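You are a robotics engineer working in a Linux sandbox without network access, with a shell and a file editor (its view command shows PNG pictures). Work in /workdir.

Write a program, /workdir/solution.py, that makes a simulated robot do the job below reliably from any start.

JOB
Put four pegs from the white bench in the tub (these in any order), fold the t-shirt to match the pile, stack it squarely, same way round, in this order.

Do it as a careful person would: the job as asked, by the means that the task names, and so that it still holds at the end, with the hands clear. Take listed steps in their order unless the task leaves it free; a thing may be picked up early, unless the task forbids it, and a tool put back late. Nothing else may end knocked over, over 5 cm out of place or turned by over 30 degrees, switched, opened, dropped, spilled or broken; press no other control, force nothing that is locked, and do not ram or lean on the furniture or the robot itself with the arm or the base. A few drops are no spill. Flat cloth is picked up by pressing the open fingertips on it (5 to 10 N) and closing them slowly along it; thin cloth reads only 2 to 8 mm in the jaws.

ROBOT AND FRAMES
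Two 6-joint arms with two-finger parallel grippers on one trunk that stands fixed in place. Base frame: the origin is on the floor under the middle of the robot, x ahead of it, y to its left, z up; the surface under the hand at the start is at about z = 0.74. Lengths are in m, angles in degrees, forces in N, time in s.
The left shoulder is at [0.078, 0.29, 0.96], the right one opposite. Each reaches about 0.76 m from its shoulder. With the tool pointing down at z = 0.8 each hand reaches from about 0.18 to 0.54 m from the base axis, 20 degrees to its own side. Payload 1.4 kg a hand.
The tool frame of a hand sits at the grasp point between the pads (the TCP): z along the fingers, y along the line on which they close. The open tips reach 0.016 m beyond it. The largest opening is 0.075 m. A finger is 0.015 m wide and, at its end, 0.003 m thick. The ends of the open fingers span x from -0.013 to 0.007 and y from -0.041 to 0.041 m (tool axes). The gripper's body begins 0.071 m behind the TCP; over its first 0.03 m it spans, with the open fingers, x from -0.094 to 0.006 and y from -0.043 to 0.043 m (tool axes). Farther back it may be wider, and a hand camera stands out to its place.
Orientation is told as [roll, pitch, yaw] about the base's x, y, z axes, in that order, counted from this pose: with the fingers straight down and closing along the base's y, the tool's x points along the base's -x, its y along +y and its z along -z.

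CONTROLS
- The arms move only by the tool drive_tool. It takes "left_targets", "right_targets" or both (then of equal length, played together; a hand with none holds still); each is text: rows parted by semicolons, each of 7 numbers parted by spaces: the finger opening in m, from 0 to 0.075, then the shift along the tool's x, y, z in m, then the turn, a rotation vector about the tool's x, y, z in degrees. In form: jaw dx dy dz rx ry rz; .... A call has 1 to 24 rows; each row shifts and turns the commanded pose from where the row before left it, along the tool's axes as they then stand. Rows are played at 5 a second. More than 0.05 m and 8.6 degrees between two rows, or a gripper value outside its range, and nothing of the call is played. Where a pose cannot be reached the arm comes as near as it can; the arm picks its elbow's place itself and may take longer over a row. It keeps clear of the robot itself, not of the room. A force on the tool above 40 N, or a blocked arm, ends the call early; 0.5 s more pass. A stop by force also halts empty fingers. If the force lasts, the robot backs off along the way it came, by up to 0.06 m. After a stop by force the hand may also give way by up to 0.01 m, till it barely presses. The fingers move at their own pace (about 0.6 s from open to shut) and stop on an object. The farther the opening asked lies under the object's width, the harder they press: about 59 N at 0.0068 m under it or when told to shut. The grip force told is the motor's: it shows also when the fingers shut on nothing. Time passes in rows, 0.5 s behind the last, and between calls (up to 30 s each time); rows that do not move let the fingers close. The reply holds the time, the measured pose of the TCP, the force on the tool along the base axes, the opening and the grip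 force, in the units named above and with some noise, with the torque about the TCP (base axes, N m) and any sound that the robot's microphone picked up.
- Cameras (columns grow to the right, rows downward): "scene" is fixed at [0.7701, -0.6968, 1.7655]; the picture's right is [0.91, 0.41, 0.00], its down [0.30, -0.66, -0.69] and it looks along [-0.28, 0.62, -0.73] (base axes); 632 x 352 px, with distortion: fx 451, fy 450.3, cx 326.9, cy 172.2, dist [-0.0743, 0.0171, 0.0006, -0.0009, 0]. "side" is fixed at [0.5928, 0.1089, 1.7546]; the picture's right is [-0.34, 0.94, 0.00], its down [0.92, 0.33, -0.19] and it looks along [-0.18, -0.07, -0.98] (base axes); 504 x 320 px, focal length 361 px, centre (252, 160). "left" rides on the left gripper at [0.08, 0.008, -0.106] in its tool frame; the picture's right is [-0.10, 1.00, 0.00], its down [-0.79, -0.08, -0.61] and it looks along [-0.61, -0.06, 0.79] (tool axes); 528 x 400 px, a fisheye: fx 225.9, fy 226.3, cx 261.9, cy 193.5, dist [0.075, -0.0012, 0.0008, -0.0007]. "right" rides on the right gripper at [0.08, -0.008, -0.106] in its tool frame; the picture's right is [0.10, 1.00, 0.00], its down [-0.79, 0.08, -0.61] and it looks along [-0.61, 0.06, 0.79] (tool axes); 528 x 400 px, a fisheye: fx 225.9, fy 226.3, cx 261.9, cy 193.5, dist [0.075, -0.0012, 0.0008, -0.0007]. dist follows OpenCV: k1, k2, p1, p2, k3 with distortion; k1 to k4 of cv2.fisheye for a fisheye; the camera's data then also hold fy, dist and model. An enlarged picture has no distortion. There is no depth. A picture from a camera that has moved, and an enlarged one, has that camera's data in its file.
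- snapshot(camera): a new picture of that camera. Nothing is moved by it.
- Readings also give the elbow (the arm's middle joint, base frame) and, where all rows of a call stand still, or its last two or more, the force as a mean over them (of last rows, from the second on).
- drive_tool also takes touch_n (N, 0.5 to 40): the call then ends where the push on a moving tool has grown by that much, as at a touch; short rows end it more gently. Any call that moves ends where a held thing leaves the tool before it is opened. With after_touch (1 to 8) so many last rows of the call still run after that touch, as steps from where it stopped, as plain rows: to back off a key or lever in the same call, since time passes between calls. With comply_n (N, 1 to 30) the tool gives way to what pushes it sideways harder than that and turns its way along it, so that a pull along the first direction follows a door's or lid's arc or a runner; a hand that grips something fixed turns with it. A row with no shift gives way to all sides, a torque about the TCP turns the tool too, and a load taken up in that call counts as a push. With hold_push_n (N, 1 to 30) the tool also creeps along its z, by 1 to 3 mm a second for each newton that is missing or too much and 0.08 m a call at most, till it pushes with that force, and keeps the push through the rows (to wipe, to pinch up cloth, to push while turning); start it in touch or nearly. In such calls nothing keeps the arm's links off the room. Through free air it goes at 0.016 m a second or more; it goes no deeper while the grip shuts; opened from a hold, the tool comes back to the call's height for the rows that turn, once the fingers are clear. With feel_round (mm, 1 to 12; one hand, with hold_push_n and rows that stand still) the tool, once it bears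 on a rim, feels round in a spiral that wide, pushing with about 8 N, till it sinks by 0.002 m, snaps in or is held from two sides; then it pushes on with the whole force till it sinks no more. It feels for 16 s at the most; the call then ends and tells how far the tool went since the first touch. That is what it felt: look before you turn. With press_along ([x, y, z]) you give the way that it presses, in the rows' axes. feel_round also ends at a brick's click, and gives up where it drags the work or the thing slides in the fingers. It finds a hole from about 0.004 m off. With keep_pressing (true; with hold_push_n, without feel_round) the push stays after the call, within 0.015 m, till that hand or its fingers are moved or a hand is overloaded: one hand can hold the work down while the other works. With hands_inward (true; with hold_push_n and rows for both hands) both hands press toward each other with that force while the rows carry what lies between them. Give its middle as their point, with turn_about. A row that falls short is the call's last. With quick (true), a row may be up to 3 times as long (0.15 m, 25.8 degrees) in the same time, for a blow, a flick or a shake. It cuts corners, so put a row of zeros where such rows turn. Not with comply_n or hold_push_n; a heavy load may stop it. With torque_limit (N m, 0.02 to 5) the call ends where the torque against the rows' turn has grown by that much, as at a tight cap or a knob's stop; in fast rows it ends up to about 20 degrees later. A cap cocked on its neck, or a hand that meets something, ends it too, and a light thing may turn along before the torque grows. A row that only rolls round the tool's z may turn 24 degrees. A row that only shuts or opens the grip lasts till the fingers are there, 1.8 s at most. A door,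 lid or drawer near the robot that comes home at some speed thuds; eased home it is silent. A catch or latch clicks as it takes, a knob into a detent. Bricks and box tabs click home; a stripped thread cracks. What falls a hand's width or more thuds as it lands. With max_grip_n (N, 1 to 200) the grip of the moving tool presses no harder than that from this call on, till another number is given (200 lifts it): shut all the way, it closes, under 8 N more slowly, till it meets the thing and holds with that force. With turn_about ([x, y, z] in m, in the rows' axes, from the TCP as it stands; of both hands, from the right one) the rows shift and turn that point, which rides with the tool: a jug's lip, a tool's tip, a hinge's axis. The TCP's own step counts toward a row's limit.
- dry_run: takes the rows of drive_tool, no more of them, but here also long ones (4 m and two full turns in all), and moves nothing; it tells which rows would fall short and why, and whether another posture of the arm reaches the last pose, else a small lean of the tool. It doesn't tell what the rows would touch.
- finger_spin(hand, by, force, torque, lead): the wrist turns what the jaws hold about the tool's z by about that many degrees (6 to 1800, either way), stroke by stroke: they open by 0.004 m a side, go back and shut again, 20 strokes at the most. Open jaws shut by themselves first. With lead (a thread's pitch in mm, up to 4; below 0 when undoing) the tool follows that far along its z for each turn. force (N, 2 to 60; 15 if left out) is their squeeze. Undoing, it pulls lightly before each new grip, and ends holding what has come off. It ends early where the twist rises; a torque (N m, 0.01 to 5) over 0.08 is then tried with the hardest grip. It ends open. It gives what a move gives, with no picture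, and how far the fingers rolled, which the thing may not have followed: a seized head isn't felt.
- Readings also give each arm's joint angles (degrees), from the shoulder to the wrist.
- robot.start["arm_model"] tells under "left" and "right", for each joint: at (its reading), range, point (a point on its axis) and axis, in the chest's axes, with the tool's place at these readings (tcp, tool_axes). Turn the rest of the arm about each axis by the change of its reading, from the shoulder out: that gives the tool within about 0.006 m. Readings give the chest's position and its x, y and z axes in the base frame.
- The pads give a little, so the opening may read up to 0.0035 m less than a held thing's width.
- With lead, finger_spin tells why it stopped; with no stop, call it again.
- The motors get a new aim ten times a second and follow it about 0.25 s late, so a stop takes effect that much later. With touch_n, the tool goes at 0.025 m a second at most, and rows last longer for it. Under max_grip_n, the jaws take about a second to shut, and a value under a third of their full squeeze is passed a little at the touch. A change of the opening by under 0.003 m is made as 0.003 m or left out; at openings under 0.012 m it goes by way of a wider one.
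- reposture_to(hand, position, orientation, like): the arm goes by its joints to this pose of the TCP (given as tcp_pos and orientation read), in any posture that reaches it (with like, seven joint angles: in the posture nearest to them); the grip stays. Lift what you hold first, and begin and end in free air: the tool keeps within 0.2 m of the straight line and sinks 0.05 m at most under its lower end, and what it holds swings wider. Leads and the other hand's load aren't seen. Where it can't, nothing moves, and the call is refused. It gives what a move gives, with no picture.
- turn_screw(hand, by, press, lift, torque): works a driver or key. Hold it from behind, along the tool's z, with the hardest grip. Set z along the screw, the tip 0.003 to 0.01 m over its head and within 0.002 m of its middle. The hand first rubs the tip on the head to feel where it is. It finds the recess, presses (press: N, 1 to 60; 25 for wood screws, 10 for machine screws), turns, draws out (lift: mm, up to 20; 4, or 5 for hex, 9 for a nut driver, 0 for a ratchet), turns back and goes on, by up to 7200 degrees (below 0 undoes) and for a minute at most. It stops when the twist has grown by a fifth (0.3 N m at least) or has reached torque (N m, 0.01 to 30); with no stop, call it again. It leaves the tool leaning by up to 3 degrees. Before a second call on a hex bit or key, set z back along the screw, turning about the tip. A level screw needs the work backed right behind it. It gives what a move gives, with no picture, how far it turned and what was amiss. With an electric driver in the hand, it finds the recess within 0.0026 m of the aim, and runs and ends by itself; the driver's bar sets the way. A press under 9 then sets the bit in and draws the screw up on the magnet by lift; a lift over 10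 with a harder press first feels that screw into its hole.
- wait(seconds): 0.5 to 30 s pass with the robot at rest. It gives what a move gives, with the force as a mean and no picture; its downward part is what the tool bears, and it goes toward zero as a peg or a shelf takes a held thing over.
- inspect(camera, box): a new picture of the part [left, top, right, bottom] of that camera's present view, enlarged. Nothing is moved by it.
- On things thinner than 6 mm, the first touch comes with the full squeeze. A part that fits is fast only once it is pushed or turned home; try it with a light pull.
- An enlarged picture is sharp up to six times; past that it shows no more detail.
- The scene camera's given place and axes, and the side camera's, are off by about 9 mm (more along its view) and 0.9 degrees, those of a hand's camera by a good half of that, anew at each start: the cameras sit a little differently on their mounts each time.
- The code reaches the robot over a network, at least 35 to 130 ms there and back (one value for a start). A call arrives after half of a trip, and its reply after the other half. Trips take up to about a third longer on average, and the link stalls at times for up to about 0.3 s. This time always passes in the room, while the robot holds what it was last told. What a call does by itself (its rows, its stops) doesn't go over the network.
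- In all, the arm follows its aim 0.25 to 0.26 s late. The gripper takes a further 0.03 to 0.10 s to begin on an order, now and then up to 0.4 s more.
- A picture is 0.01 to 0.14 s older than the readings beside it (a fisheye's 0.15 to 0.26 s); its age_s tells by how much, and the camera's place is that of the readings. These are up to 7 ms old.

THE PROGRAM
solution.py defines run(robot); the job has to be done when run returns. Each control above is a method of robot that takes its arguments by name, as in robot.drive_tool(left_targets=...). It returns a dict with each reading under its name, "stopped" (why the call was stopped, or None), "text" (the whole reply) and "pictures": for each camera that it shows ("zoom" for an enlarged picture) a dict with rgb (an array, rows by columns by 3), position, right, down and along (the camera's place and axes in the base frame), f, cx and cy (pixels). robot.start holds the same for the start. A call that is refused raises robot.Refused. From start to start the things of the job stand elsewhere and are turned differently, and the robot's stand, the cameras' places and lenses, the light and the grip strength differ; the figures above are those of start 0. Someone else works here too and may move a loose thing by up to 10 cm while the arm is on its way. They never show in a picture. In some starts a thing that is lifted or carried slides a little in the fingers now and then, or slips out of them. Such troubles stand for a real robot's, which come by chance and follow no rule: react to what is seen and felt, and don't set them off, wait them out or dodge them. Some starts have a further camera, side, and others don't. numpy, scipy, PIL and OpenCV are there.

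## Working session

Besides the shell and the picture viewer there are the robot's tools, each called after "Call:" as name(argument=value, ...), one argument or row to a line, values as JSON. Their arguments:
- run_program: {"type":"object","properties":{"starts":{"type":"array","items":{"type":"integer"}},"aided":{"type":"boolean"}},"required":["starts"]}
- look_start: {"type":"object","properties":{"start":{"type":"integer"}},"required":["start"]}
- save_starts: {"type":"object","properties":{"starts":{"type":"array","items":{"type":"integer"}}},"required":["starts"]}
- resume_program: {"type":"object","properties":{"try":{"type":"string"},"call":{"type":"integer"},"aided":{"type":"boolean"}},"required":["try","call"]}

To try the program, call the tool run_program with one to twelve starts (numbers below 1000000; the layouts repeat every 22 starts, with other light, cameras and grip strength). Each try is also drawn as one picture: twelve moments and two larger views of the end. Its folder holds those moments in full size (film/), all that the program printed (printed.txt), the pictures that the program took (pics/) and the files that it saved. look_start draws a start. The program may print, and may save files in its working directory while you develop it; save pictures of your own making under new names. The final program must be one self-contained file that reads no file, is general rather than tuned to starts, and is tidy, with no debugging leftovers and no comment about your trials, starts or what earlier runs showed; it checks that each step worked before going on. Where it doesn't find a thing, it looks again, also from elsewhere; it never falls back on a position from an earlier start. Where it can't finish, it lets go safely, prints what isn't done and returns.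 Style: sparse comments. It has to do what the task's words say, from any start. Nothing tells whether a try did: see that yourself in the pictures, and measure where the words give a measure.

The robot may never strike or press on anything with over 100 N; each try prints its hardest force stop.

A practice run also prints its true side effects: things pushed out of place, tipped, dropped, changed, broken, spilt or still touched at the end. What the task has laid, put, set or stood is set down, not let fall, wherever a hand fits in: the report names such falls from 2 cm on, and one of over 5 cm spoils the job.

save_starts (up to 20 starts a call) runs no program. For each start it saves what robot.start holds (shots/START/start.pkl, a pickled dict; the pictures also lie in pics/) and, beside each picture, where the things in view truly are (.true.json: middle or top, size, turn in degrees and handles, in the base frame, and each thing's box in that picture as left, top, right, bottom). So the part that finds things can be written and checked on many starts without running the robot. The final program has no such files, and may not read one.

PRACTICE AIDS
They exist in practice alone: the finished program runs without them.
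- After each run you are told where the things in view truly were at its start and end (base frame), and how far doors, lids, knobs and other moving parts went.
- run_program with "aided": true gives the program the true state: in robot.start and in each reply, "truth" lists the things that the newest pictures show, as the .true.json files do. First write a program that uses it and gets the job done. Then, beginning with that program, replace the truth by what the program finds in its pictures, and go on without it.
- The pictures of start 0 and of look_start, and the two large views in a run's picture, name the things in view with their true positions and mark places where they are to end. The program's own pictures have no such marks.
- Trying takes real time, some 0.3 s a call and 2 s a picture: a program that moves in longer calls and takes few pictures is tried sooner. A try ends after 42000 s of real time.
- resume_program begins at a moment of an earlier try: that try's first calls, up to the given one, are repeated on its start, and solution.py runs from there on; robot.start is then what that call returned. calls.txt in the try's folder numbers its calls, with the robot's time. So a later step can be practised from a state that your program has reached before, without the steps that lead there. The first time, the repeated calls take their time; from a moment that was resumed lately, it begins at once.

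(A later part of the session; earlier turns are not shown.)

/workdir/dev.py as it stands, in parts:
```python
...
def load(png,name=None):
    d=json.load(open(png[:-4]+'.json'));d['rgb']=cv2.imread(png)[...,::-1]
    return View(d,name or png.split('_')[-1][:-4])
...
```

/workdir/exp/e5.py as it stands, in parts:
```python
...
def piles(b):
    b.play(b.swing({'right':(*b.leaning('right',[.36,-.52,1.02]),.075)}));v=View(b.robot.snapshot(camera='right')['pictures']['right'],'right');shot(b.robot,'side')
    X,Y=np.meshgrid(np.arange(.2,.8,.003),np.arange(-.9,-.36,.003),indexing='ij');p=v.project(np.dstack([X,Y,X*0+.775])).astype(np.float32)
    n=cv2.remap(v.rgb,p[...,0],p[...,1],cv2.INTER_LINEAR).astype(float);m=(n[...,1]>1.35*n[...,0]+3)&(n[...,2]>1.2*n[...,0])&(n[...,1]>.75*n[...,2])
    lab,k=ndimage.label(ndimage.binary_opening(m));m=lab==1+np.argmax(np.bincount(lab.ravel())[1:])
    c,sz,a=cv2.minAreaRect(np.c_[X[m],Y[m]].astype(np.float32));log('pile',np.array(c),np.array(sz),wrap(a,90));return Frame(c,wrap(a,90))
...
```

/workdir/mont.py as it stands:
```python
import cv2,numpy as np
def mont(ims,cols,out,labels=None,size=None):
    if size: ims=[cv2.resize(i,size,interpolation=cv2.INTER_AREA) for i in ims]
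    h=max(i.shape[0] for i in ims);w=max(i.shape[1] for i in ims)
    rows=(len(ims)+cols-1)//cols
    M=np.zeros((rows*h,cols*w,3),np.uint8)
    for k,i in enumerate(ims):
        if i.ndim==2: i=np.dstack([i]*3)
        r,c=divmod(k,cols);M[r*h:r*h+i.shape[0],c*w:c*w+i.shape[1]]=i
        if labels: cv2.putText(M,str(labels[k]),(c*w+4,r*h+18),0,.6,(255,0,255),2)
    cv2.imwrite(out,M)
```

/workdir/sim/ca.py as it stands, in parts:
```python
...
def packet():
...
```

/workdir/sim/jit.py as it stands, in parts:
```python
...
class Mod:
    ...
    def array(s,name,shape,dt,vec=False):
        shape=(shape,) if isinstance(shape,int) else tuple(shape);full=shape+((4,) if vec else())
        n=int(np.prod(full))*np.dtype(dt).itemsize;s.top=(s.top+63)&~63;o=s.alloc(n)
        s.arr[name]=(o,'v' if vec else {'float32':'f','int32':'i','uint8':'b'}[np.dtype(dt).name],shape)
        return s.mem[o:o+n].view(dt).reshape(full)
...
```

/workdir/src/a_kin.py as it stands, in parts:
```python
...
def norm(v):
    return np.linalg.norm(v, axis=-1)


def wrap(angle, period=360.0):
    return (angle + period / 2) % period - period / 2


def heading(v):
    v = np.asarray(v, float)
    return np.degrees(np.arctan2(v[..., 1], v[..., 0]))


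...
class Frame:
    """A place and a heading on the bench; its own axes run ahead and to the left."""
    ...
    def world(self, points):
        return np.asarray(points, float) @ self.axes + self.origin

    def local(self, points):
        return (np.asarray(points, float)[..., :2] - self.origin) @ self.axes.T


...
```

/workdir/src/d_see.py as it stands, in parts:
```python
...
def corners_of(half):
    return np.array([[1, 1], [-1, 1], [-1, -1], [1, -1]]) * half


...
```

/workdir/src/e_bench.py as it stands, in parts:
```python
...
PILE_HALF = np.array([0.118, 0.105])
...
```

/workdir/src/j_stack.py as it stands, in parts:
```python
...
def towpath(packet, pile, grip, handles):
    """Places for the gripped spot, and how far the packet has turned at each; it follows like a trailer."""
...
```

```bash
cd /workdir; cat src/d_see.py; cat exp/devlib.py exp/main.py
```

```text
# ---------------------------------------------------------------- seeing

COLOURS = {
    "cloth": lambda r, g, b: (g > 1.3 * r + 0.015) & (b > 1.2 * r) & (g > 0.78 * b),
    "red": lambda r, g, b: (r > 1.55 * g + 0.03) & (r > 1.5 * b) & (g - b < 0.33 * (r - g)),
    "yellow": lambda r, g, b: (b < 0.58 * g - 0.012) & (g > 0.62 * r) & (r > 0.95 * g),
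    "ochre": lambda r, g, b: (b < 0.8 * g - 0.012) & (r > 0.92 * g) & (r < 1.3 * g) & (g > 0.35),
    "floor": lambda r, g, b: (r > 1.2 * g + 0.01) & (g > 1.12 * b),
    "white": lambda r, g, b: (g > 0.4) & (r < 1.2 * g) & (g < 1.15 * r) & (g < 1.3 * b) & (b < 1.2 * g),
}
MARK_HEIGHT = {"peg": BENCH + 0.008, "tub": BENCH + 0.028, "print": BENCH + 0.04}

Mark = namedtuple("Mark", "kind frame ray")
Outline = namedtuple("Outline", "points normals")
Match = namedtuple("Match", "score frame found")


class Grid:
    """A metric raster over a part of the bench."""

    def __init__(self, low, high, step):
        self.low, self.step = np.array(low, float), step
        self.xy = np.dstack(np.meshgrid(*(np.arange(a, b, step) for a, b in zip(low, high)), indexing="ij"))

    def sample(self, image, points):
        cells = np.moveaxis((np.asarray(points) - self.low) / self.step, -1, 0)
        return ndimage.map_coordinates(image.astype(np.float32), cells.reshape(2, -1), order=1).reshape(cells.shape[1:])

    def within(self, frame, half):
        return (abs(frame.local(self.xy)) < half).all(-1)

    def blobs(self, mask, least):
        """The connected parts of a mask that have at least this area, the largest first."""
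        _, labels, stats, _ = cv2.connectedComponentsWithStats(mask.astype(np.uint8))
        areas = stats[:, cv2.CC_STAT_AREA] * self.step ** 2
        return [labels == k for k in np.argsort(-areas) if k and areas[k] >= least]

    def outline(self, mask):
        rings = cv2.findContours(mask.astype(np.uint8), cv2.RETR_EXTERNAL, cv2.CHAIN_APPROX_NONE)[0]
        ring = self.low + max(rings, key=len)[:, 0, ::-1] * self.step
        points, normals = outline_of(ndimage.gaussian_filter1d(ring, 1, axis=0, mode="wrap"))
        return Outline(points + normals * self.step / 2, normals)


def morph(mask, operation, cells):
    disc = cv2.getStructuringElement(cv2.MORPH_ELLIPSE, (2 * cells + 1,) * 2)
    return cv2.morphologyEx(mask.astype(np.uint8), operation, disc) > 0


def filled(mask, convex=False):
    solid = np.zeros(mask.shape, np.uint8)
    for ring in cv2.findContours(mask.astype(np.uint8), cv2.RETR_EXTERNAL, cv2.CHAIN_APPROX_SIMPLE)[0]:
        cv2.fillPoly(solid, [cv2.convexHull(ring) if convex else ring], 1)
    return solid > 0


def box_of(points):
    """The least rectangle round the points: a frame along its length, and its size."""
    centre, size, angle = cv2.minAreaRect(np.float32(points))
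    return Frame(centre, angle + 90 * (size[0] < size[1])), np.sort(size)[::-1]


def corners_of(half):
    return np.array([[1, 1], [-1, 1], [-1, -1], [1, -1]]) * half


def outline_of(polygon):
    """Points a centimetre apart along a closed line, anticlockwise, with outward normals."""
    ring = np.vstack([polygon, polygon[:1]])
    if cv2.contourArea(np.float32(ring), True) < 0:
        ring = ring[::-1]
    along = np.r_[0, np.cumsum(norm(np.diff(ring, axis=0)))]
    marks = np.linspace(0, along[-1], max(int(along[-1] / 0.01), 4), endpoint=False)
    points = np.c_[np.interp(marks, along, ring[:, 0]), np.interp(marks, along, ring[:, 1])]
    return Outline(points, way(heading(np.roll(points, -1, 0) - np.roll(points, 1, 0)) - 90))


def settle(outline, shape, frame):
    """Slides a shape onto those stretches of an outline that nearly agree with it."""
    tree = cKDTree(np.c_[shape.points, 0.02 * shape.normals])
    for reach in (0.03, 0.022, 0.016, 0.014, 0.014):
        points = frame.local(outline.points)
        gap, near = tree.query(np.c_[points, 0.02 * outline.normals @ frame.axes.T])
        normals, weight = shape.normals[near], np.maximum(1 - (gap / reach) ** 2, 0)
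        slope = np.c_[normals, points[:, 0] * normals[:, 1] - points[:, 1] * normals[:, 0]] * weight[:, None]
        miss = ((points - shape.points[near]) * normals).sum(1)
        step = np.linalg.solve(slope.T @ slope + np.diag([0.3, 0.3, 0.01]), slope.T @ (miss * weight))
        frame = Frame(frame.world(step[:2]), frame.yaw + np.degrees(step[2]))
    ring = np.float32(shape.points)
    strays = sum(cv2.pointPolygonTest(ring, point, True) < -0.018 for point in points.tolist())
    seen = cKDTree(np.c_[points, 0.02 * outline.normals @ frame.axes.T]).query(tree.data)[0] < 0.017
    return Match(0.01 * (np.maximum(1 - (gap / 0.02) ** 2, 0).sum() - 0.5 * strays), frame, seen)


def matches(outline, shape, count=8):
    """The best ways to lay a shape on an outline, by letting edges of like direction vote."""
    centre, middle = outline.points.mean(0), shape.points.mean(0)
    turns = np.round((heading(outline.normals)[:, None] - heading(shape.normals)) / 4).astype(int)
    turns = (turns[..., None] + np.arange(-2, 3)) % 90
    turned = np.array([Frame((0, 0), 4 * k).world(shape.points - middle) for k in range(90)])
    cells = (outline.points - centre)[:, None, None] - turned[turns, np.arange(len(shape.points))[:, None]]
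    cells = np.round(cells / 0.01).astype(int) + 32
    keep = ((cells >= 0) & (cells < 64)).all(-1)
    votes = np.bincount((turns * 4096 + cells[..., 0] * 64 + cells[..., 1])[keep], minlength=90 * 4096)
    votes = cv2.blur(votes.reshape(-1, 64).astype(np.float32), (3, 3)).reshape(90, 64, 64)
    found = []
    for _ in range(count):
        k, i, j = np.unravel_index(votes.argmax(), votes.shape)
        votes[np.arange(k - 3, k + 4) % 90, max(i - 5, 0):i + 6, max(j - 5, 0):j + 6] = 0
        guess = Frame(centre + 0.01 * np.array([i - 32, j - 32]), 4 * k)
        found.append(settle(outline, shape, Frame(guess.world(-middle), guess.yaw)))
    return sorted(found, key=lambda match: -match.score)


class Sight(View):
    """A picture together with the arms' posture, sorted into colours."""

    def __init__(self, picture, name, body):
        super().__init__(picture, name)
        self.joints, self.jaws = {h: body.joints(h) for h in HANDS}, {h: body.width(h) for h in HANDS}
        pos, axes = body.reading(name) if name in HANDS else (np.zeros(3), np.eye(3))
        self.mount = axes.T @ (self.pos - pos), axes.T @ self.axes
        self.seat = name, name in HANDS and abs(self.joints[name] - PARK).max() < 4
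        self.masks = {}
        patch = self.project(at(Grid((0.3, -0.65), (0.8, 0.4), 0.02).xy, BENCH))
        patch = self.rgb[tuple(patch[self.inside(patch)].astype(int).T[::-1])]
        patch = patch if len(patch) > 20 else self.rgb[::8, ::8].reshape(-1, 3)
        white = np.median(patch[patch.min(1) >= np.percentile(patch.min(1), 80)], 0)
        self.colour = np.moveaxis(self.rgb / np.float32(np.maximum(white, 1)), -1, 0)
        self.masks["clear"] = self.unhidden(body)

    def unhidden(self, body):
        """Where neither an arm, the trunk nor a shelf over the bench is in the way."""
        clear = np.ones(self.rgb.shape[:2], np.float32)
        ring = way(np.arange(0, 360, 30))
        edge = outline_of(corners_of(TRUNK_HALF - 0.02)).points
        shapes = [np.vstack([at(edge, z) for z in TRUNK_HEIGHTS])]
        for hand in HANDS:
            balls = body.arm[hand].balls(self.joints[hand], self.jaws[hand])
            if hand == self.name:
                pos, axes = body.reading(hand)
                finger = np.array([[-0.004, 0.022], [0.005, 0.022], [0.034, -0.05], [0.022, -0.1], [-0.004, -0.15]])
                finger = finger + [self.jaws[hand] / 2, 0]
                for part in (finger, finger * [-1, 1], np.vstack([finger[2:], finger[:1:-1] * [-1, 1]])):
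                    shapes.append(pos + 0.006 * axes[:, 0] + outline_of(part).points @ axes[:, 1:].T)
                balls = balls[:9]
            for ball in balls:
                ray = unit(ball[:3] - self.pos)
                across = unit(np.cross(ray, [0.6, 0.8, 0.01]))
                shapes.append(ball[:3] + (ball[3] + 0.015) * ring @ [across, np.cross(ray, across)])
        brown = morph((self.mask("floor") + self.mask("yellow") > 0) & (self.name not in HANDS), cv2.MORPH_CLOSE, 2)
        for ring in cv2.findContours(brown.astype(np.uint8), cv2.RETR_EXTERNAL, cv2.CHAIN_APPROX_SIMPLE)[0]:
            spots = np.float32(self.ground(ring[:, 0]))
            if spots[:, 0].min() > 0.4 and cv2.contourArea(spots) > 0.05 and not self.inside(ring, 1).all():
                cv2.fillPoly(clear, [ring], 0)
                cv2.fillPoly(self.mask("yellow"), [ring], 0)
        for pixels in map(self.project, shapes):
            pixels = pixels[pixels[:, 0] > -9e3]
            if len(pixels) > 2:
                cv2.fillConvexPoly(clear, cv2.convexHull(np.int32(pixels)), 0)
        return clear

    def mask(self, colour):
        if colour not in self.masks:
            if colour == "garment":
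                mask = filled(morph(self.mask("cloth"), cv2.MORPH_CLOSE, 1))
            elif colour == "tub":
                mask = filled(morph(self.mask("yellow"), cv2.MORPH_CLOSE, 2), convex=True)
            elif colour == "print":
                mask = self.mask("ochre") * filled(morph(self.mask("cloth"), cv2.MORPH_CLOSE, 2), convex=True)
            elif colour == "peg":
                mask = self.mask("red") > self.mask("tub")
            else:
                mask = COLOURS[colour](*self.colour)
            self.masks[colour] = mask.astype(np.float32)
        return self.masks[colour]

    def map(self, colours, grid, z):
        """These masks as they fall on the grid at height z."""
        pixels = self.project(at(grid.xy, z)).astype(np.float32)
        return [cv2.remap(self.mask(colour), pixels, None, cv2.INTER_LINEAR) for colour in colours]

    def marks(self, kinds=tuple(MARK_HEIGHT)):
        """The pegs, the tub and the yellow of a shirt's print, where they are wholly in view."""
        found = []
        for kind in kinds:
            mask = morph(self.mask(kind), cv2.MORPH_CLOSE, 2).astype(np.uint8)
            for ring in cv2.findContours(mask, cv2.RETR_EXTERNAL, cv2.CHAIN_APPROX_NONE)[0]:
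                ring = ring[:, 0]
                if len(ring) < 14 or not self.inside(ring, 2).all() or not self.mask("clear")[tuple(ring.T[::-1])].all():
                    continue
                hull = self.ground(cv2.convexHull(ring)[:, 0], MARK_HEIGHT[kind])
                box, (length, width) = box_of(hull)
                fits = {"peg": 0.05 < length < 0.115 and 0.007 < width < 0.048,
                        "tub": 0.11 < length < 0.22 and 0.085 < width < 0.19,
                        "print": 0.09 < length < 0.18 and 0.018 < width < 0.06}[kind]
                if fits and 0.1 < box.origin[0] < 0.9 and abs(box.origin[1]) < 0.8 \
                        and self.local_rays(ring)[:, 2].min() > 0.52:
                    mass = cv2.moments(np.float32(hull * 1000))
                    centre = np.array([mass["m10"], mass["m01"]]) / mass["m00"] / 1000
                    yaw = heading([mass["mu20"] - mass["mu02"], 2 * mass["mu11"]]) / 2
                    found.append(Mark(kind, Frame(centre, yaw), unit(at(centre, MARK_HEIGHT[kind]) - self.pos) @ self.axes))
        return found


def footprint(sights, colour, grid, heights, unseen=0.0):
    """How surely each cell has the colour at all these heights; steep views count the most."""
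    total, weights = unseen * 1e-6, 1e-6
    for sight in sights:
        shown, clear = np.min([sight.map((colour, "clear"), grid, z) for z in heights], 0)
        slant = ((grid.xy - sight.pos[:2]) ** 2).sum(-1) / (sight.pos[2] - BENCH) ** 2
        weight = (clear > 0.99) / (0.15 + slant)
        total, weights = total + shown * weight, weights + weight
    return total / weights


class Eyes:
    """Takes pictures, and works out from shared marks where the cameras and the hands truly are."""

    def __init__(self, body):
        self.body = body
        self.cameras = [name for name in ("side", "scene") + HANDS if name in body.now["pictures"]]
        self.errors, self.mounts = {}, {}

    def camera_pose(self, name, joints, mount, error):
        pos, axes = self.body.arm[name].forward(joints) if name in HANDS else (np.zeros(3), np.eye(3))
        return pos + axes @ (mount[0] + error[3:]), axes @ mount[1] @ turn(error[:3])

    def correct(self, sight):
        error = self.errors.get(sight.seat, np.zeros(6))
        sight.pos, sight.axes = self.camera_pose(sight.name, sight.joints.get(sight.name), sight.mount, error)
        return sight

    def look(self, name):
        self.body.call("snapshot", camera=name)
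        keep(name, self.body.now)  #DEV
        sight = Sight(self.body.now["pictures"][name], name, self.body)
        self.mounts[name] = sight.mount
        return self.correct(sight)

    def overview(self):
        return [self.look(name) for name in self.cameras]

    def postures(self, hand, low, high, count):
        """Free postures of one arm with its hand inside a box, and where its camera is in each."""
        arm, dice = self.body.arm[hand], np.random.default_rng(0)
        pos = dice.uniform(low, high, (count, 3))
        out = arm.bearing(pos)
        axes = facing(out + dice.uniform(-100, 100, count), dice.uniform(0, 55, count), out + dice.normal(0, 25, count))
        joints, room = arm.solve(pos, axes)
        joints = joints[room.min(1) > 8]
        joints = joints[np.minimum(*self.body.gaps({hand: joints}, dict.fromkeys(HANDS, OPEN))[hand]).min(1) > 0.045]
        return joints, *self.camera_pose(hand, joints, self.mounts[hand], np.zeros(6))

    def viewpoints(self, hand, marks, count):
        """Unlike working postures of one arm from which its camera sees many of the marks."""
        middle, half = np.array([0.45, 0.075 * SIGN[hand], 0.99]), np.array([0.2, 0.275, 0.11])
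        joints, pos, axes = self.postures(hand, middle - half, middle + half, 1500)
        lines = (marks - pos[:, None]) @ axes
        x, y, z = np.moveaxis(unit(lines), -1, 0)
        worth = (((z > 0.66) & (y > -0.62) & (y < 0.5 * abs(x) - 0.28)) / np.sqrt(norm(lines))).sum(1) + 0.01
        chosen, novelty = [], np.full(len(joints), 90.0)
        for _ in range(count):
            chosen.append(joints[np.argmax(worth * novelty ** 2)])
            novelty = np.minimum(novelty, norm(joints - chosen[-1]))
        return sorted(chosen, key=lambda q: -q[5])

    def lookout(self, hand, point):
        """The posture from which a hand's camera sees all round a point, most steeply and closely."""
        joints, pos, axes = self.postures(hand, point + [-0.2, -0.2, 0.22], point + [0.2, 0.2, 0.42], 12000)
        if not len(joints):
            raise Failure("the hand cannot get there to look")
        ring = at(point[:2] + 0.165 * way(np.arange(0, 360, 20)), point[2])
        x, y, _ = np.moveaxis(unit((ring - pos[:, None]) @ axes), -1, 0)
        hidden = np.max([-0.68 - y, y - 0.8 * abs(x) + 0.13, abs(x) - 0.8, 0 * x], (0, 2))
        return joints[np.argmin(3 * hidden + norm(pos[:, :2] - point[:2]) + 0.3 * pos[:, 2])]

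    def pair_marks(self, sights, reach):
        """Tells which marks in these pictures are the same thing."""
        things, sightings = [], []
        for sight in sights:
            marks = sight.marks()
            shifts = [xy - m.frame.origin for m in marks for kind, xy in things if kind == m.kind]
            shifts = np.array([shift for shift in shifts if norm(shift) < reach] or [np.zeros(2)])
            agreement = np.maximum(0.035 - norm(shifts[:, None] - shifts), 0).sum(1)
            shift = shifts[np.argmax(agreement - 0.1 * norm(shifts))]
            for mark in marks:
                gaps = [norm(xy - mark.frame.origin - shift) + (kind != mark.kind) for kind, xy in things]
                number = int(np.argmin(gaps + [0.045]))
                if number == len(things):
                    things.append((mark.kind, mark.frame.origin + shift))
                sightings.append((sight, number, mark.ray))
        return things, sightings

    def calibrate(self, sights):
        """Fits the joints' offsets, the cameras' seats and the marks' places to all sightings at once."""
        for reach in (0.1, 0.02):
            things, sightings = self.pair_marks(sights, reach)
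            if len(sightings) < len(things) + 6:
                raise Failure("too few things are in view to calibrate on")
            groups = {}
            for sight, number, ray in sightings:
                groups.setdefault(sight.seat, []).append((sight, sight.joints.get(sight.name, 0), number, ray))
            groups = {seat: [np.array(column) for column in zip(*rows)] for seat, rows in groups.items()}
            places = np.array([at(xy, MARK_HEIGHT[kind]) for kind, xy in things])
            spread = np.concatenate([[1.0, 1.4, 1.6, 2.1, 1.4, 2.1] * 2]
                                    + [np.repeat([0.4, 0.003] if name in HANDS else [0.55, 0.007], 3) for name, _ in groups]
                                    + [[0.05, 0.05, 0.001 if kind == "peg" else 0.004] for kind, _ in things])

            def misfit(x):
                bias, errors, shifts = np.split(x * spread, [12, 12 + 6 * len(groups)])
                self.errors = dict(zip(groups, errors.reshape(-1, 6)))
                for hand, offsets in zip(HANDS, bias.reshape(2, 6)):
                    self.body.arm[hand].bias = offsets
                parts = [x]
                for seat, (seen_in, joints, numbers, rays) in groups.items():
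                    pos, axes = self.camera_pose(seat[0], joints, seen_in[0].mount, self.errors[seat])
                    lines = (places + shifts.reshape(-1, 3))[numbers] - pos
                    blur = np.array([0.001 if things[k][0] == "peg" else 0.003 for k in numbers])
                    miss = (unit(lines) - apply(axes, rays)) / np.hypot(0.002, blur / norm(lines))[:, None]
                    parts.append((miss / (1 + (miss ** 2).sum(1, keepdims=True) / 9) ** 0.35).ravel())
                return np.concatenate(parts)

            misfit(optimize.least_squares(misfit, np.zeros(len(spread)), max_nfev=60).x)
            for sight in sights:
                self.correct(sight)
import time, traceback, pickle
np.set_printoptions(precision=3,suppress=True,linewidth=200)
_T0=time.time(); _S={'t':0,'n':0,'truth':None,'lines':[]}
def _f(x):
    if isinstance(x,(float,np.floating)): return round(float(x),4)
    if isinstance(x,(list,tuple)): return [_f(y) for y in x]
    return x
def log(*a):
    with open('log.txt','a') as f: print('[%d %.0fs %.0f]'%(_S['n'],_S['t'],time.time()-_T0),*map(_f,a),file=f)
class Spy:
    def __init__(s,r):
        s.r=r; s.start=dict(r.start); s.Refused=r.Refused; _S['truth']=r.start.get('truth'); _S['robot']=s
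        _S['model']=s.start.get('arm_model')
    def __getattr__(s,k):
        def f(**kw):
            _S['n']+=1
            o=getattr(s.r,k)(**kw)
            _S['t']=o.get('time_s',_S['t'])
            if 'truth' in o and any(t['name']=='teal t-shirt' for t in o['truth']): _S['truth']=o['truth']
            for l in o['text'].split('\n'):
                if k in('drive_tool','wait','reposture_to') and not l.startswith(('left_','right_','chest','time_s')) and l and 'allow a turn' not in l and 'stops so far' not in l: log('  >',l[:400])
            return o
        return f
_REC=[]
def keep(name,now):
    if len(_REC)<20 and 'BOT' not in globals():
        _REC.append((name,{k:v for k,v in now.items() if k not in('pictures','truth')},now['pictures'][name]))
        if len(_REC)==20: pickle.dump((dict(_REC[0][1],arm_model=_S['model']),_REC),open('rec.pkl','wb'))
def shirt():
    t=[t for t in _S['truth'] or [] if t['name']=='teal t-shirt']; return t[0] if t else None
def _dump(label,sights,**more):
    V=[dict({k:v for k,v in s.__dict__.items() if k not in('masks','colour')},clear=np.packbits(s.masks['clear']>0)) for s in sights]
    _S['k']=_S.get('k',0)+1
    with open('steps%02d.pkl'%(_S['k']//6),'ab') as f: pickle.dump(dict(label=label,n=_S['n'],t=_S['t'],sights=V,lines=_S['lines'],truth=shirt(),**more),f)
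    _S['lines']=[]
def draw(points,label=None,bench=None):
    _S['lines'].append(np.array(points))
    if label:
        _dump(label,bench.sights,pile=bench.pile and(bench.pile.origin,bench.pile.yaw),outline=None if bench.shirt is None else bench.grid.outline(bench.shirt).points)
        t=shirt()
        if t: log('truth',{k:v for k,v in t.items() if k not in('name','centre','corners','box')})
def held(tag):
    if 'BOT' in globals(): log(tag,[BOT.held(h) for h in HANDS])
    if tag!='pinch': _dump(tag,[_S['eyes'].look(c) for c in (['scene'] if tag=='hang' else ['scene','right','left','side'])])
def in_time(job):
    return job.tries[job.shirt.work]<V.get('steps',99) and time.time()-_T0<V.get('limit',9e9)+{'loose':0,'one side':400,'strip':800,'packet':2200}[job.shirt.stage] or 0
def prepare(job):
    B=job.bench;_S['eyes']=B.eyes
    if 'BOT' in globals():
        V.clear();V.update(getattr(BOT,'V',{}))
        if not BOT.pegs: B.survey();B.find_edge();B.eyes.errors={0:0};job.pegs.stored=4
    log('variant',V)
def finish(job,undone):
    if job.bench.pile: draw(job.bench.pile.world(corners_of(PILE_HALF)),'end',job.bench)
    log('END',undone,job.tries[job.shirt.work],BOT.score() if 'BOT' in globals() else '')
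def checkpoint(job):
    B=job.bench
    if B.pile and 'BOT' not in globals(): pickle.dump((_S['model'],B.eyes.errors,[job.body.arm[h].bias for h in HANDS],B.edge.origin,B.edge.yaw,B.pile.origin,B.pile.yaw),open('state.pkl','wb'))
```

```bash
cd /workdir; cat tmp/hk.py; echo ------; cat tmp/hf2.py; echo -----; cat tmp/tb.py; echo -----; cat tmp/st.py; echo ----; cat dev.py
```

```text
exec(open('/workdir/dev.py').read())
import time
np.set_printoptions(precision=3,suppress=True,linewidth=200)
log=print;_S={};V={}
class R: start=dict(pickle.load(open('runs/026_start123/rec.pkl','rb'))[0],pictures={})
Move.play=lambda s,**k:print('   rows',len(s.rows['left']))
J=Job(R);B=J.bench;B.tub=Frame((.48,.38),0)
for h in HANDS: J.body.aim[h]=PARK
for h,p,y in(('left',(.176,.206),77),('left',(.17,.1),90),('left',(.17,.29),100),('left',(.18,.2),10),('right',(.216,-.087),128),('right',(.18,-.2),60),('left',(.2,.206),50),('left',(.22,.206),77),('left',(.24,.206),77),('left',(.72,.2),77)):
    peg=Frame(p,y);t=time.time();a=J.pegs.transfer(h,peg);b=J.pegs.transfer(h,peg,np.array([.45,.12]));print(h,p,y,a and a.cost,b and(b.cost,b.poses[h][2][1][:,2]))
    try: J.pegs.hook(h,peg)
    except Failure as e: print(e)
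    print('   t',round(time.time()-t,1))
------
exec(open('/workdir/show.py').read().split("if __name__")[0])
np.set_printoptions(precision=3,suppress=True,linewidth=200)
_S={};V={};N=[0]
def draw(p,l=None,b=None): N[0]+=l=='fold'
Shirt.fold=lambda s,st,holds:print('  ',N[0],[round(h.plan.cost,1) for h in holds])
for d in sorted(glob.glob('runs/026_*')):
    class R: start=dict(pickle.load(open(d+'/rec.pkl','rb'))[0],pictures={})
    J=Job(R);B=J.bench
    for s in steps(d):
        if s['label']=='fold':
            B.sights=s['sights'];B.pile=Frame(*s['pile']);B.find_things();sh=Shape(B.grid,B.shirt);st=J.shirt.strip(sh)
            if st: N[0]=0;print(d,end='');J.shirt.fold_in_half(sh,st)
D=pickle.load(open('tmp/tows.pkl','rb'))
def sim(P,T,L):
    g=P.local(T[0]);a=heading(g);th=P.yaw+a
    for d in np.diff(T,axis=0): th=heading(d)+2*np.degrees(np.arctan(np.tan(np.radians(wrap(th-heading(d)))/2)*np.exp(-norm(d)/L)))
    return th-a
for DRAWBAR,OVERTURN in((.165,-1.5),(.15,-3),(.14,-5),(.13,-6)):
    out=[]
    for k,e,po,py,T,qo,qy in sorted(D,key=lambda d:-d[-1]):
        P,Q=Frame(po,py),Frame(qo,qy);T2=towpath(P,Q,P.local(T[0]),(.25,.2))[0]
        out.append([e+wrap(sim(P,T2,L)-sim(P,T,L)) for L in(.15,.19)])
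    print(DRAWBAR,OVERTURN,np.round(out,1).T)
-----
exec(open('/workdir/dev.py').read())
import time
np.set_printoptions(precision=3,suppress=True,linewidth=200)
log=print;_S={};V={}
d='runs/027_start241'
class R: start=dict(pickle.load(open(d+'/rec.pkl','rb'))[0],pictures={})
J=Job(R);B=J.bench;body=J.body
st=pickle.load(open(d+'/state.pkl','rb'))
for h,b in zip(HANDS,st[2]): body.arm[h].bias=b
body.room.wall=.6
for x in (.771,.783,.793,.803):
  tub=Frame((x,.436),56);goal=Frame((.55,.36),56);lift=.03
  for side,along in itertools.product(range(4),(0,-.022,.022,-.034,.034)):
    wall = Frame((0, 0), 90 * side).world([TUB_HALF[side % 2] - 0.003, along])
    spin, yaw = wrap(goal.yaw - tub.yaw), tub.yaw + 90 * side + 90
    path = []
    for share, up in ((0, 0.06), (0, 0.036), (0, 0), (0, lift), (0.5, lift), (1, lift), (1, -0.002), (1, 0.08)):
        frame = Frame(tub.origin + share * (goal.origin - tub.origin), tub.yaw + share * spin)
        path.append(Station(at(frame.world(wall), TUB_RIM - 0.021 + up), yaw + share * spin, LOOSE if up else (0.4, 0.04, 0.6), RIGID if 1 < len(path) < 7 else STIFF))
    p=body.plan({'left':path},.04)
    if p: print(x,side,along,'%.3f'%norm(tub.world(wall)-body.arm['left'].base),round(p.cost,1),p.poses['left'][2][1][:,2],yaw_of(p.poses['left'][2]).round())
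-----
exec(open('/workdir/show.py').read().split("if __name__")[0])
np.set_printoptions(precision=3,suppress=True,linewidth=200)
_S={};V={};log=print
def draw(*a): pass
def held(*a): pass
Move.attempt=lambda s,**k:True
Hold.gripping=lambda *a:True
for d in DIRS:
    class R: start=dict(pickle.load(open('runs/026_start123/rec.pkl','rb'))[0],pictures={})
    J=Job(R);B=J.bench;K=J.stack
    for h in HANDS: J.body.aim[h]=PARK
    for s in [s for s in steps('runs/026_start126') if s['label']=='packet'][:1]+steps(d):
        if s['label'] not in('packet','lies'): continue
        Q=list(s['sights'][-2 if s['label']=='packet' else -1:]);B.look_down=lambda *a:Q.pop(0)
        if s['label']=='packet':
            B.sights=s['sights'][:-2];B.pile=Frame(*s['pile']);B.find_things();V['lax']=3;K.pulls=0
        else: B.pile=K.pile_before=Frame(*s['pile']);K.packet=Frame(B.pile.origin,B.pile.yaw);K.pulls=1
        try: K.work()
        except Failure as e: print('FAIL',e)
        print('-->',K.neat,K.square,K.done,K.pulls)
----
import glob,pickle,json,sys,os
for _f in sorted(glob.glob('/workdir/src/[a-y]_*.py')): exec(compile(open(_f).read(),_f,'exec'))
from mont import mont
np.set_printoptions(precision=4,suppress=True,linewidth=170)
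def start(s): return pickle.load(open(f'/workdir/shots/{s}/start.pkl','rb'))
def truth(s):
    T={}
    for f in glob.glob(f'/workdir/shots/{s}/pics/*.true.json'):
        for t in json.load(open(f))['things']:
            t.pop('box',None); T[json.dumps(t)]=t
    return list(T.values())
def load(png,name=None):
    d=json.load(open(png[:-4]+'.json'));d['rgb']=cv2.imread(png)[...,::-1]
    return View(d,name or png.split('_')[-1][:-4])
def ortho(v,x0=-.1,x1=1.1,y0=-1,y1=.7,res=.004,z=.74):
    X,Y=np.meshgrid(np.arange(x1,x0,-res),np.arange(y1,y0,-res),indexing='ij')
    p=v.project(np.dstack([X,Y,X*0+z])).astype(np.float32)
    return cv2.remap(v.rgb,p[...,0],p[...,1],cv2.INTER_LINEAR)[...,::-1].copy()
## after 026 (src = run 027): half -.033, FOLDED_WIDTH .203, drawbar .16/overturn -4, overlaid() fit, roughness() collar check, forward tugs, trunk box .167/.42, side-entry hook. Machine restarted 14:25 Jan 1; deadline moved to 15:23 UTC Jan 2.
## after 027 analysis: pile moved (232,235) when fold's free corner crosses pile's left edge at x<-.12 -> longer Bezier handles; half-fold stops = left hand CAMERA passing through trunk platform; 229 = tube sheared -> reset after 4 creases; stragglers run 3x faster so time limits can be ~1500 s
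```

```bash
cd /workdir; export OPENBLAS_NUM_THREADS=1; cat > tmp/tr2.py <<'E'
exec(open('/workdir/dev.py').read())
V={'over':0}
np.set_printoptions(precision=3,suppress=True,linewidth=200)
P=pickle.load(open('tmp/piles.pkl','rb'))
grip=np.array([-.093,-.07])
def metrics(packet,pile,h):
    track,turns=towpath(packet,pile,grip,h)
    c=np.array([pile.local(Frame(t,packet.yaw+a).world([-.119,.102]-grip)) for t,a in zip(track,turns)])
    k=np.argmax(c[:,1]<.102);x=np.interp(.102,c[[k,k-1],1],c[[k,k-1],0])
    steer=wrap(heading(np.diff(track,axis=0))-(packet.yaw+heading(grip)+(turns[1:]+turns[:-1])/2))
    return x,norm(track-[.078,-.29]).max(),steer.min(),steer.max()
for k in sorted(P):
    pile=Frame(P[k][:2],P[k][2]);lane=np.clip(pile.world(corners_of(PILE_HALF))[:,1].max()+.3,-.04,.05);packet=Frame((.42,lane+.1),93);print(k,P[k],'lane %.2f'%lane)
    print('     ',[('%.3f %.2f %d %d'%metrics(packet,pile,np.array([.25,.2])+t*np.array([.5,.12]))) for t in (0,.2,.4,.6,.8,1)])
E
python3 - < tmp/tr2.py; grep -h "packet \[" runs/027_*/log.txt | cut -c1-110
```

```text
0 [0.449, -0.592, -16.0] lane -0.04
      ['-0.096 0.55 -70 -6', '-0.081 0.55 -63 -9', '-0.068 0.56 -54 -10', '-0.056 0.57 -45 -8', '-0.052 0.59 -39 -5', '-0.105 0.61 -40 -4']
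1 [0.46, -0.51, 11.0] lane -0.04
      ['-0.082 0.49 -61 -8', '-0.079 0.49 -51 -11', '-0.079 0.49 -40 -13', '-0.097 0.51 -29 -9', '-0.114 0.53 -31 -6', '-0.118 0.55 -38 -4']
2 [0.535, -0.454, 18.0] lane -0.02
      ['-0.083 0.54 -64 -7', '-0.077 0.54 -55 -9', '-0.072 0.54 -44 -8', '-0.074 0.55 -35 -5', '-0.110 0.57 -36 -3', '-0.117 0.58 -42 -1']
4 [0.526, -0.528, 0.0] lane -0.04
      ['-0.091 0.58 -69 -6', '-0.079 0.58 -62 -8', '-0.067 0.58 -53 -8', '-0.056 0.59 -44 -5', '-0.044 0.60 -42 -3', '-0.038 0.62 -45 -2']
5 [0.4, -0.602, 16.0] lane -0.04
      ['-0.089 0.50 -45 -7', '-0.097 0.49 -34 -10', '-0.109 0.49 -22 -14', '-0.116 0.49 -20 -11', '-0.119 0.51 -25 -2', '-0.119 0.54 -32 4']
6 [0.443, -0.449, 13.0] lane -0.02
      ['-0.083 0.50 -61 -9', '-0.081 0.50 -51 -12', '-0.083 0.50 -39 -15', '-0.102 0.50 -27 -10', '-0.115 0.51 -32 -7', '-0.118 0.53 -39 -3']
7 [0.366, -0.564, -9.0] lane -0.04
      ['-0.084 0.49 -65 -8', '-0.076 0.49 -56 -11', '-0.073 0.49 -46 -15', '-0.081 0.49 -35 -12', '-0.105 0.51 -28 -8', '-0.115 0.54 -33 -6']
8 [0.365, -0.627, -29.0] lane -0.04
      ['-0.101 0.52 -70 -7', '-0.084 0.52 -64 -9', '-0.070 0.53 -56 -12', '-0.057 0.54 -47 -11', '-0.057 0.56 -38 -8', '-0.094 0.58 -35 -5']
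9 [0.486, -0.593, 15.0] lane -0.04
      ['-0.082 0.56 -55 -7', '-0.082 0.55 -45 -9', '-0.089 0.55 -34 -11', '-0.108 0.55 -23 -7', '-0.116 0.56 -27 -5', '-0.118 0.58 -34 -3']
10 [0.486, -0.545, 33.0] lane -0.04
      ['-0.097 0.53 -37 -6', '-0.105 0.52 -26 -9', '-0.115 0.52 -15 -13', '-0.118 0.52 -19 -5', '-0.119 0.52 -26 3', '-0.120 0.54 -34 11']
11 [0.471, -0.615, 0.0] lane -0.04
      ['-0.082 0.57 -63 -6', '-0.075 0.57 -54 -9', '-0.071 0.57 -44 -10', '-0.079 0.57 -34 -7', '-0.108 0.59 -31 -5', '-0.116 0.61 -35 -3']
12 [0.51, -0.419, -24.0] lane 0.02
      ['-0.146 0.54 -75 -6', '-0.128 0.55 -71 -7', '-0.109 0.56 -66 -8', '-0.088 0.57 -61 -6', '-0.068 0.59 -58 -4', '-0.047 0.61 -57 -2']
13 [0.439, -0.519, -22.0] lane -0.04
      ['-0.112 0.51 -73 -7', '-0.095 0.51 -67 -9', '-0.077 0.52 -60 -11', '-0.061 0.53 -52 -9', '-0.043 0.55 -46 -6', '-0.025 0.58 -45 -4']
14 [0.473, -0.637, -15.0] lane -0.04
      ['-0.094 0.60 -68 -6', '-0.080 0.60 -61 -8', '-0.067 0.60 -52 -9', '-0.054 0.61 -43 -7', '-0.055 0.63 -38 -5', '-0.108 0.65 -39 -3']
15 [0.583, -0.483, -12.0] lane -0.04
      ['-0.132 0.63 -74 -4', '-0.117 0.63 -69 -5', '-0.101 0.64 -65 -4', '-0.085 0.65 -60 -2', '-0.068 0.67 -59 -1', '-0.053 0.68 -60 0']
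16 [0.396, -0.524, 9.0] lane -0.04
      ['-0.084 0.49 -57 -8', '-0.084 0.49 -46 -12', '-0.092 0.49 -34 -16', '-0.109 0.49 -22 -12', '-0.117 0.50 -28 -8', '-0.119 0.52 -36 -1']
17 [0.433, -0.587, 10.0] lane -0.04
      ['-0.083 0.52 -56 -7', '-0.083 0.51 -45 -10', '-0.091 0.50 -34 -14', '-0.109 0.51 -23 -9', '-0.116 0.53 -27 -6', '-0.118 0.56 -33 -3']
18 [0.384, -0.478, 15.0] lane -0.04
      ['-0.087 0.49 -52 -9', '-0.092 0.49 -39 -13', '-0.104 0.49 -26 -17', '-0.115 0.49 -24 -14', '-0.118 0.49 -30 -3', '-0.120 0.50 -38 6']
19 [0.474, -0.515, 6.0] lane -0.04
      ['-0.084 0.52 -65 -7', '-0.076 0.51 -56 -10', '-0.071 0.51 -46 -12', '-0.074 0.53 -35 -8', '-0.107 0.55 -34 -5', '-0.116 0.57 -39 -3']
20 [0.497, -0.476, 19.0] lane -0.04
      ['-0.083 0.51 -60 -8', '-0.080 0.50 -50 -11', '-0.081 0.50 -39 -11', '-0.100 0.52 -28 -7', '-0.115 0.54 -32 -4', '-0.118 0.56 -40 -3']
21 [0.473, -0.422, 19.0] lane 0.02
      ['-0.084 0.52 -58 -8', '-0.082 0.52 -48 -11', '-0.088 0.52 -36 -13', '-0.106 0.52 -25 -9', '-0.116 0.52 -31 -6', '-0.119 0.54 -39 -1']
[245 394s 6300] packet [0.41  0.075] 91.0 [0.118 0.116] 0.0045 0.9607 [[array([-0.056,  0.024]), -7.8058]]
[195 318s 4133] packet [0.397 0.063] 95.0 [0.108 0.108] 0.0055 0.9599 [[array([-0.017, -0.003]), 2.231]]
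[306 517s 7693] packet [0.408 0.076] 89.0 [0.123 0.109] 0.0072 0.962 [[array([-0.042,  0.018]), -1.8742]]
[219 335s 4824] packet [0.4   0.084] 91.0 [0.113 0.108] 0.0043 0.9677 [[array([-0.025,  0.009]), -4.1078]]
[265 417s 6663] packet [0.406 0.074] 92.0 [0.109 0.103] 0.0021 0.9776 [[array([-0.033,  0.013]), 0.5987]]
[185 298s 4504] packet [0.434 0.146] 93.0 [0.113 0.104] 0.0021 0.9848 [[array([-0.018,  0.003]), -2.2255]]
[208 319s 4710] packet [0.413 0.067] 92.0 [0.115 0.11 ] 0.005 0.9686 [[array([-0.033,  0.003]), -1.7113]]
[231 364s 5748] packet [0.401 0.074] 92.0 [0.111 0.11 ] 0.0039 0.9646 [[array([-0.036,  0.008]), -3.8179]]
[203 310s 5453] packet [0.412 0.061] 96.0 [0.119 0.102] 0.0038 0.9812 [[array([-0.067,  0.009]), 1.6484]]
[184 289s 4670] packet [0.398 0.069] 95.0 [0.124 0.101] 0.0077 0.9555 [[array([-0.038,  0.009]), -3.528]]
[203 305s 4713] packet [0.412 0.075] 91.0 [0.118 0.107] 0.0068 0.967 [[array([-0.04 ,  0.008]), -0.7325]]
[333 464s 8367] packet [0.401 0.131] 94.0 [0.112 0.106] 0.0034 0.9608 [[array([-0.042,  0.02 ]), -9.6035]]
```

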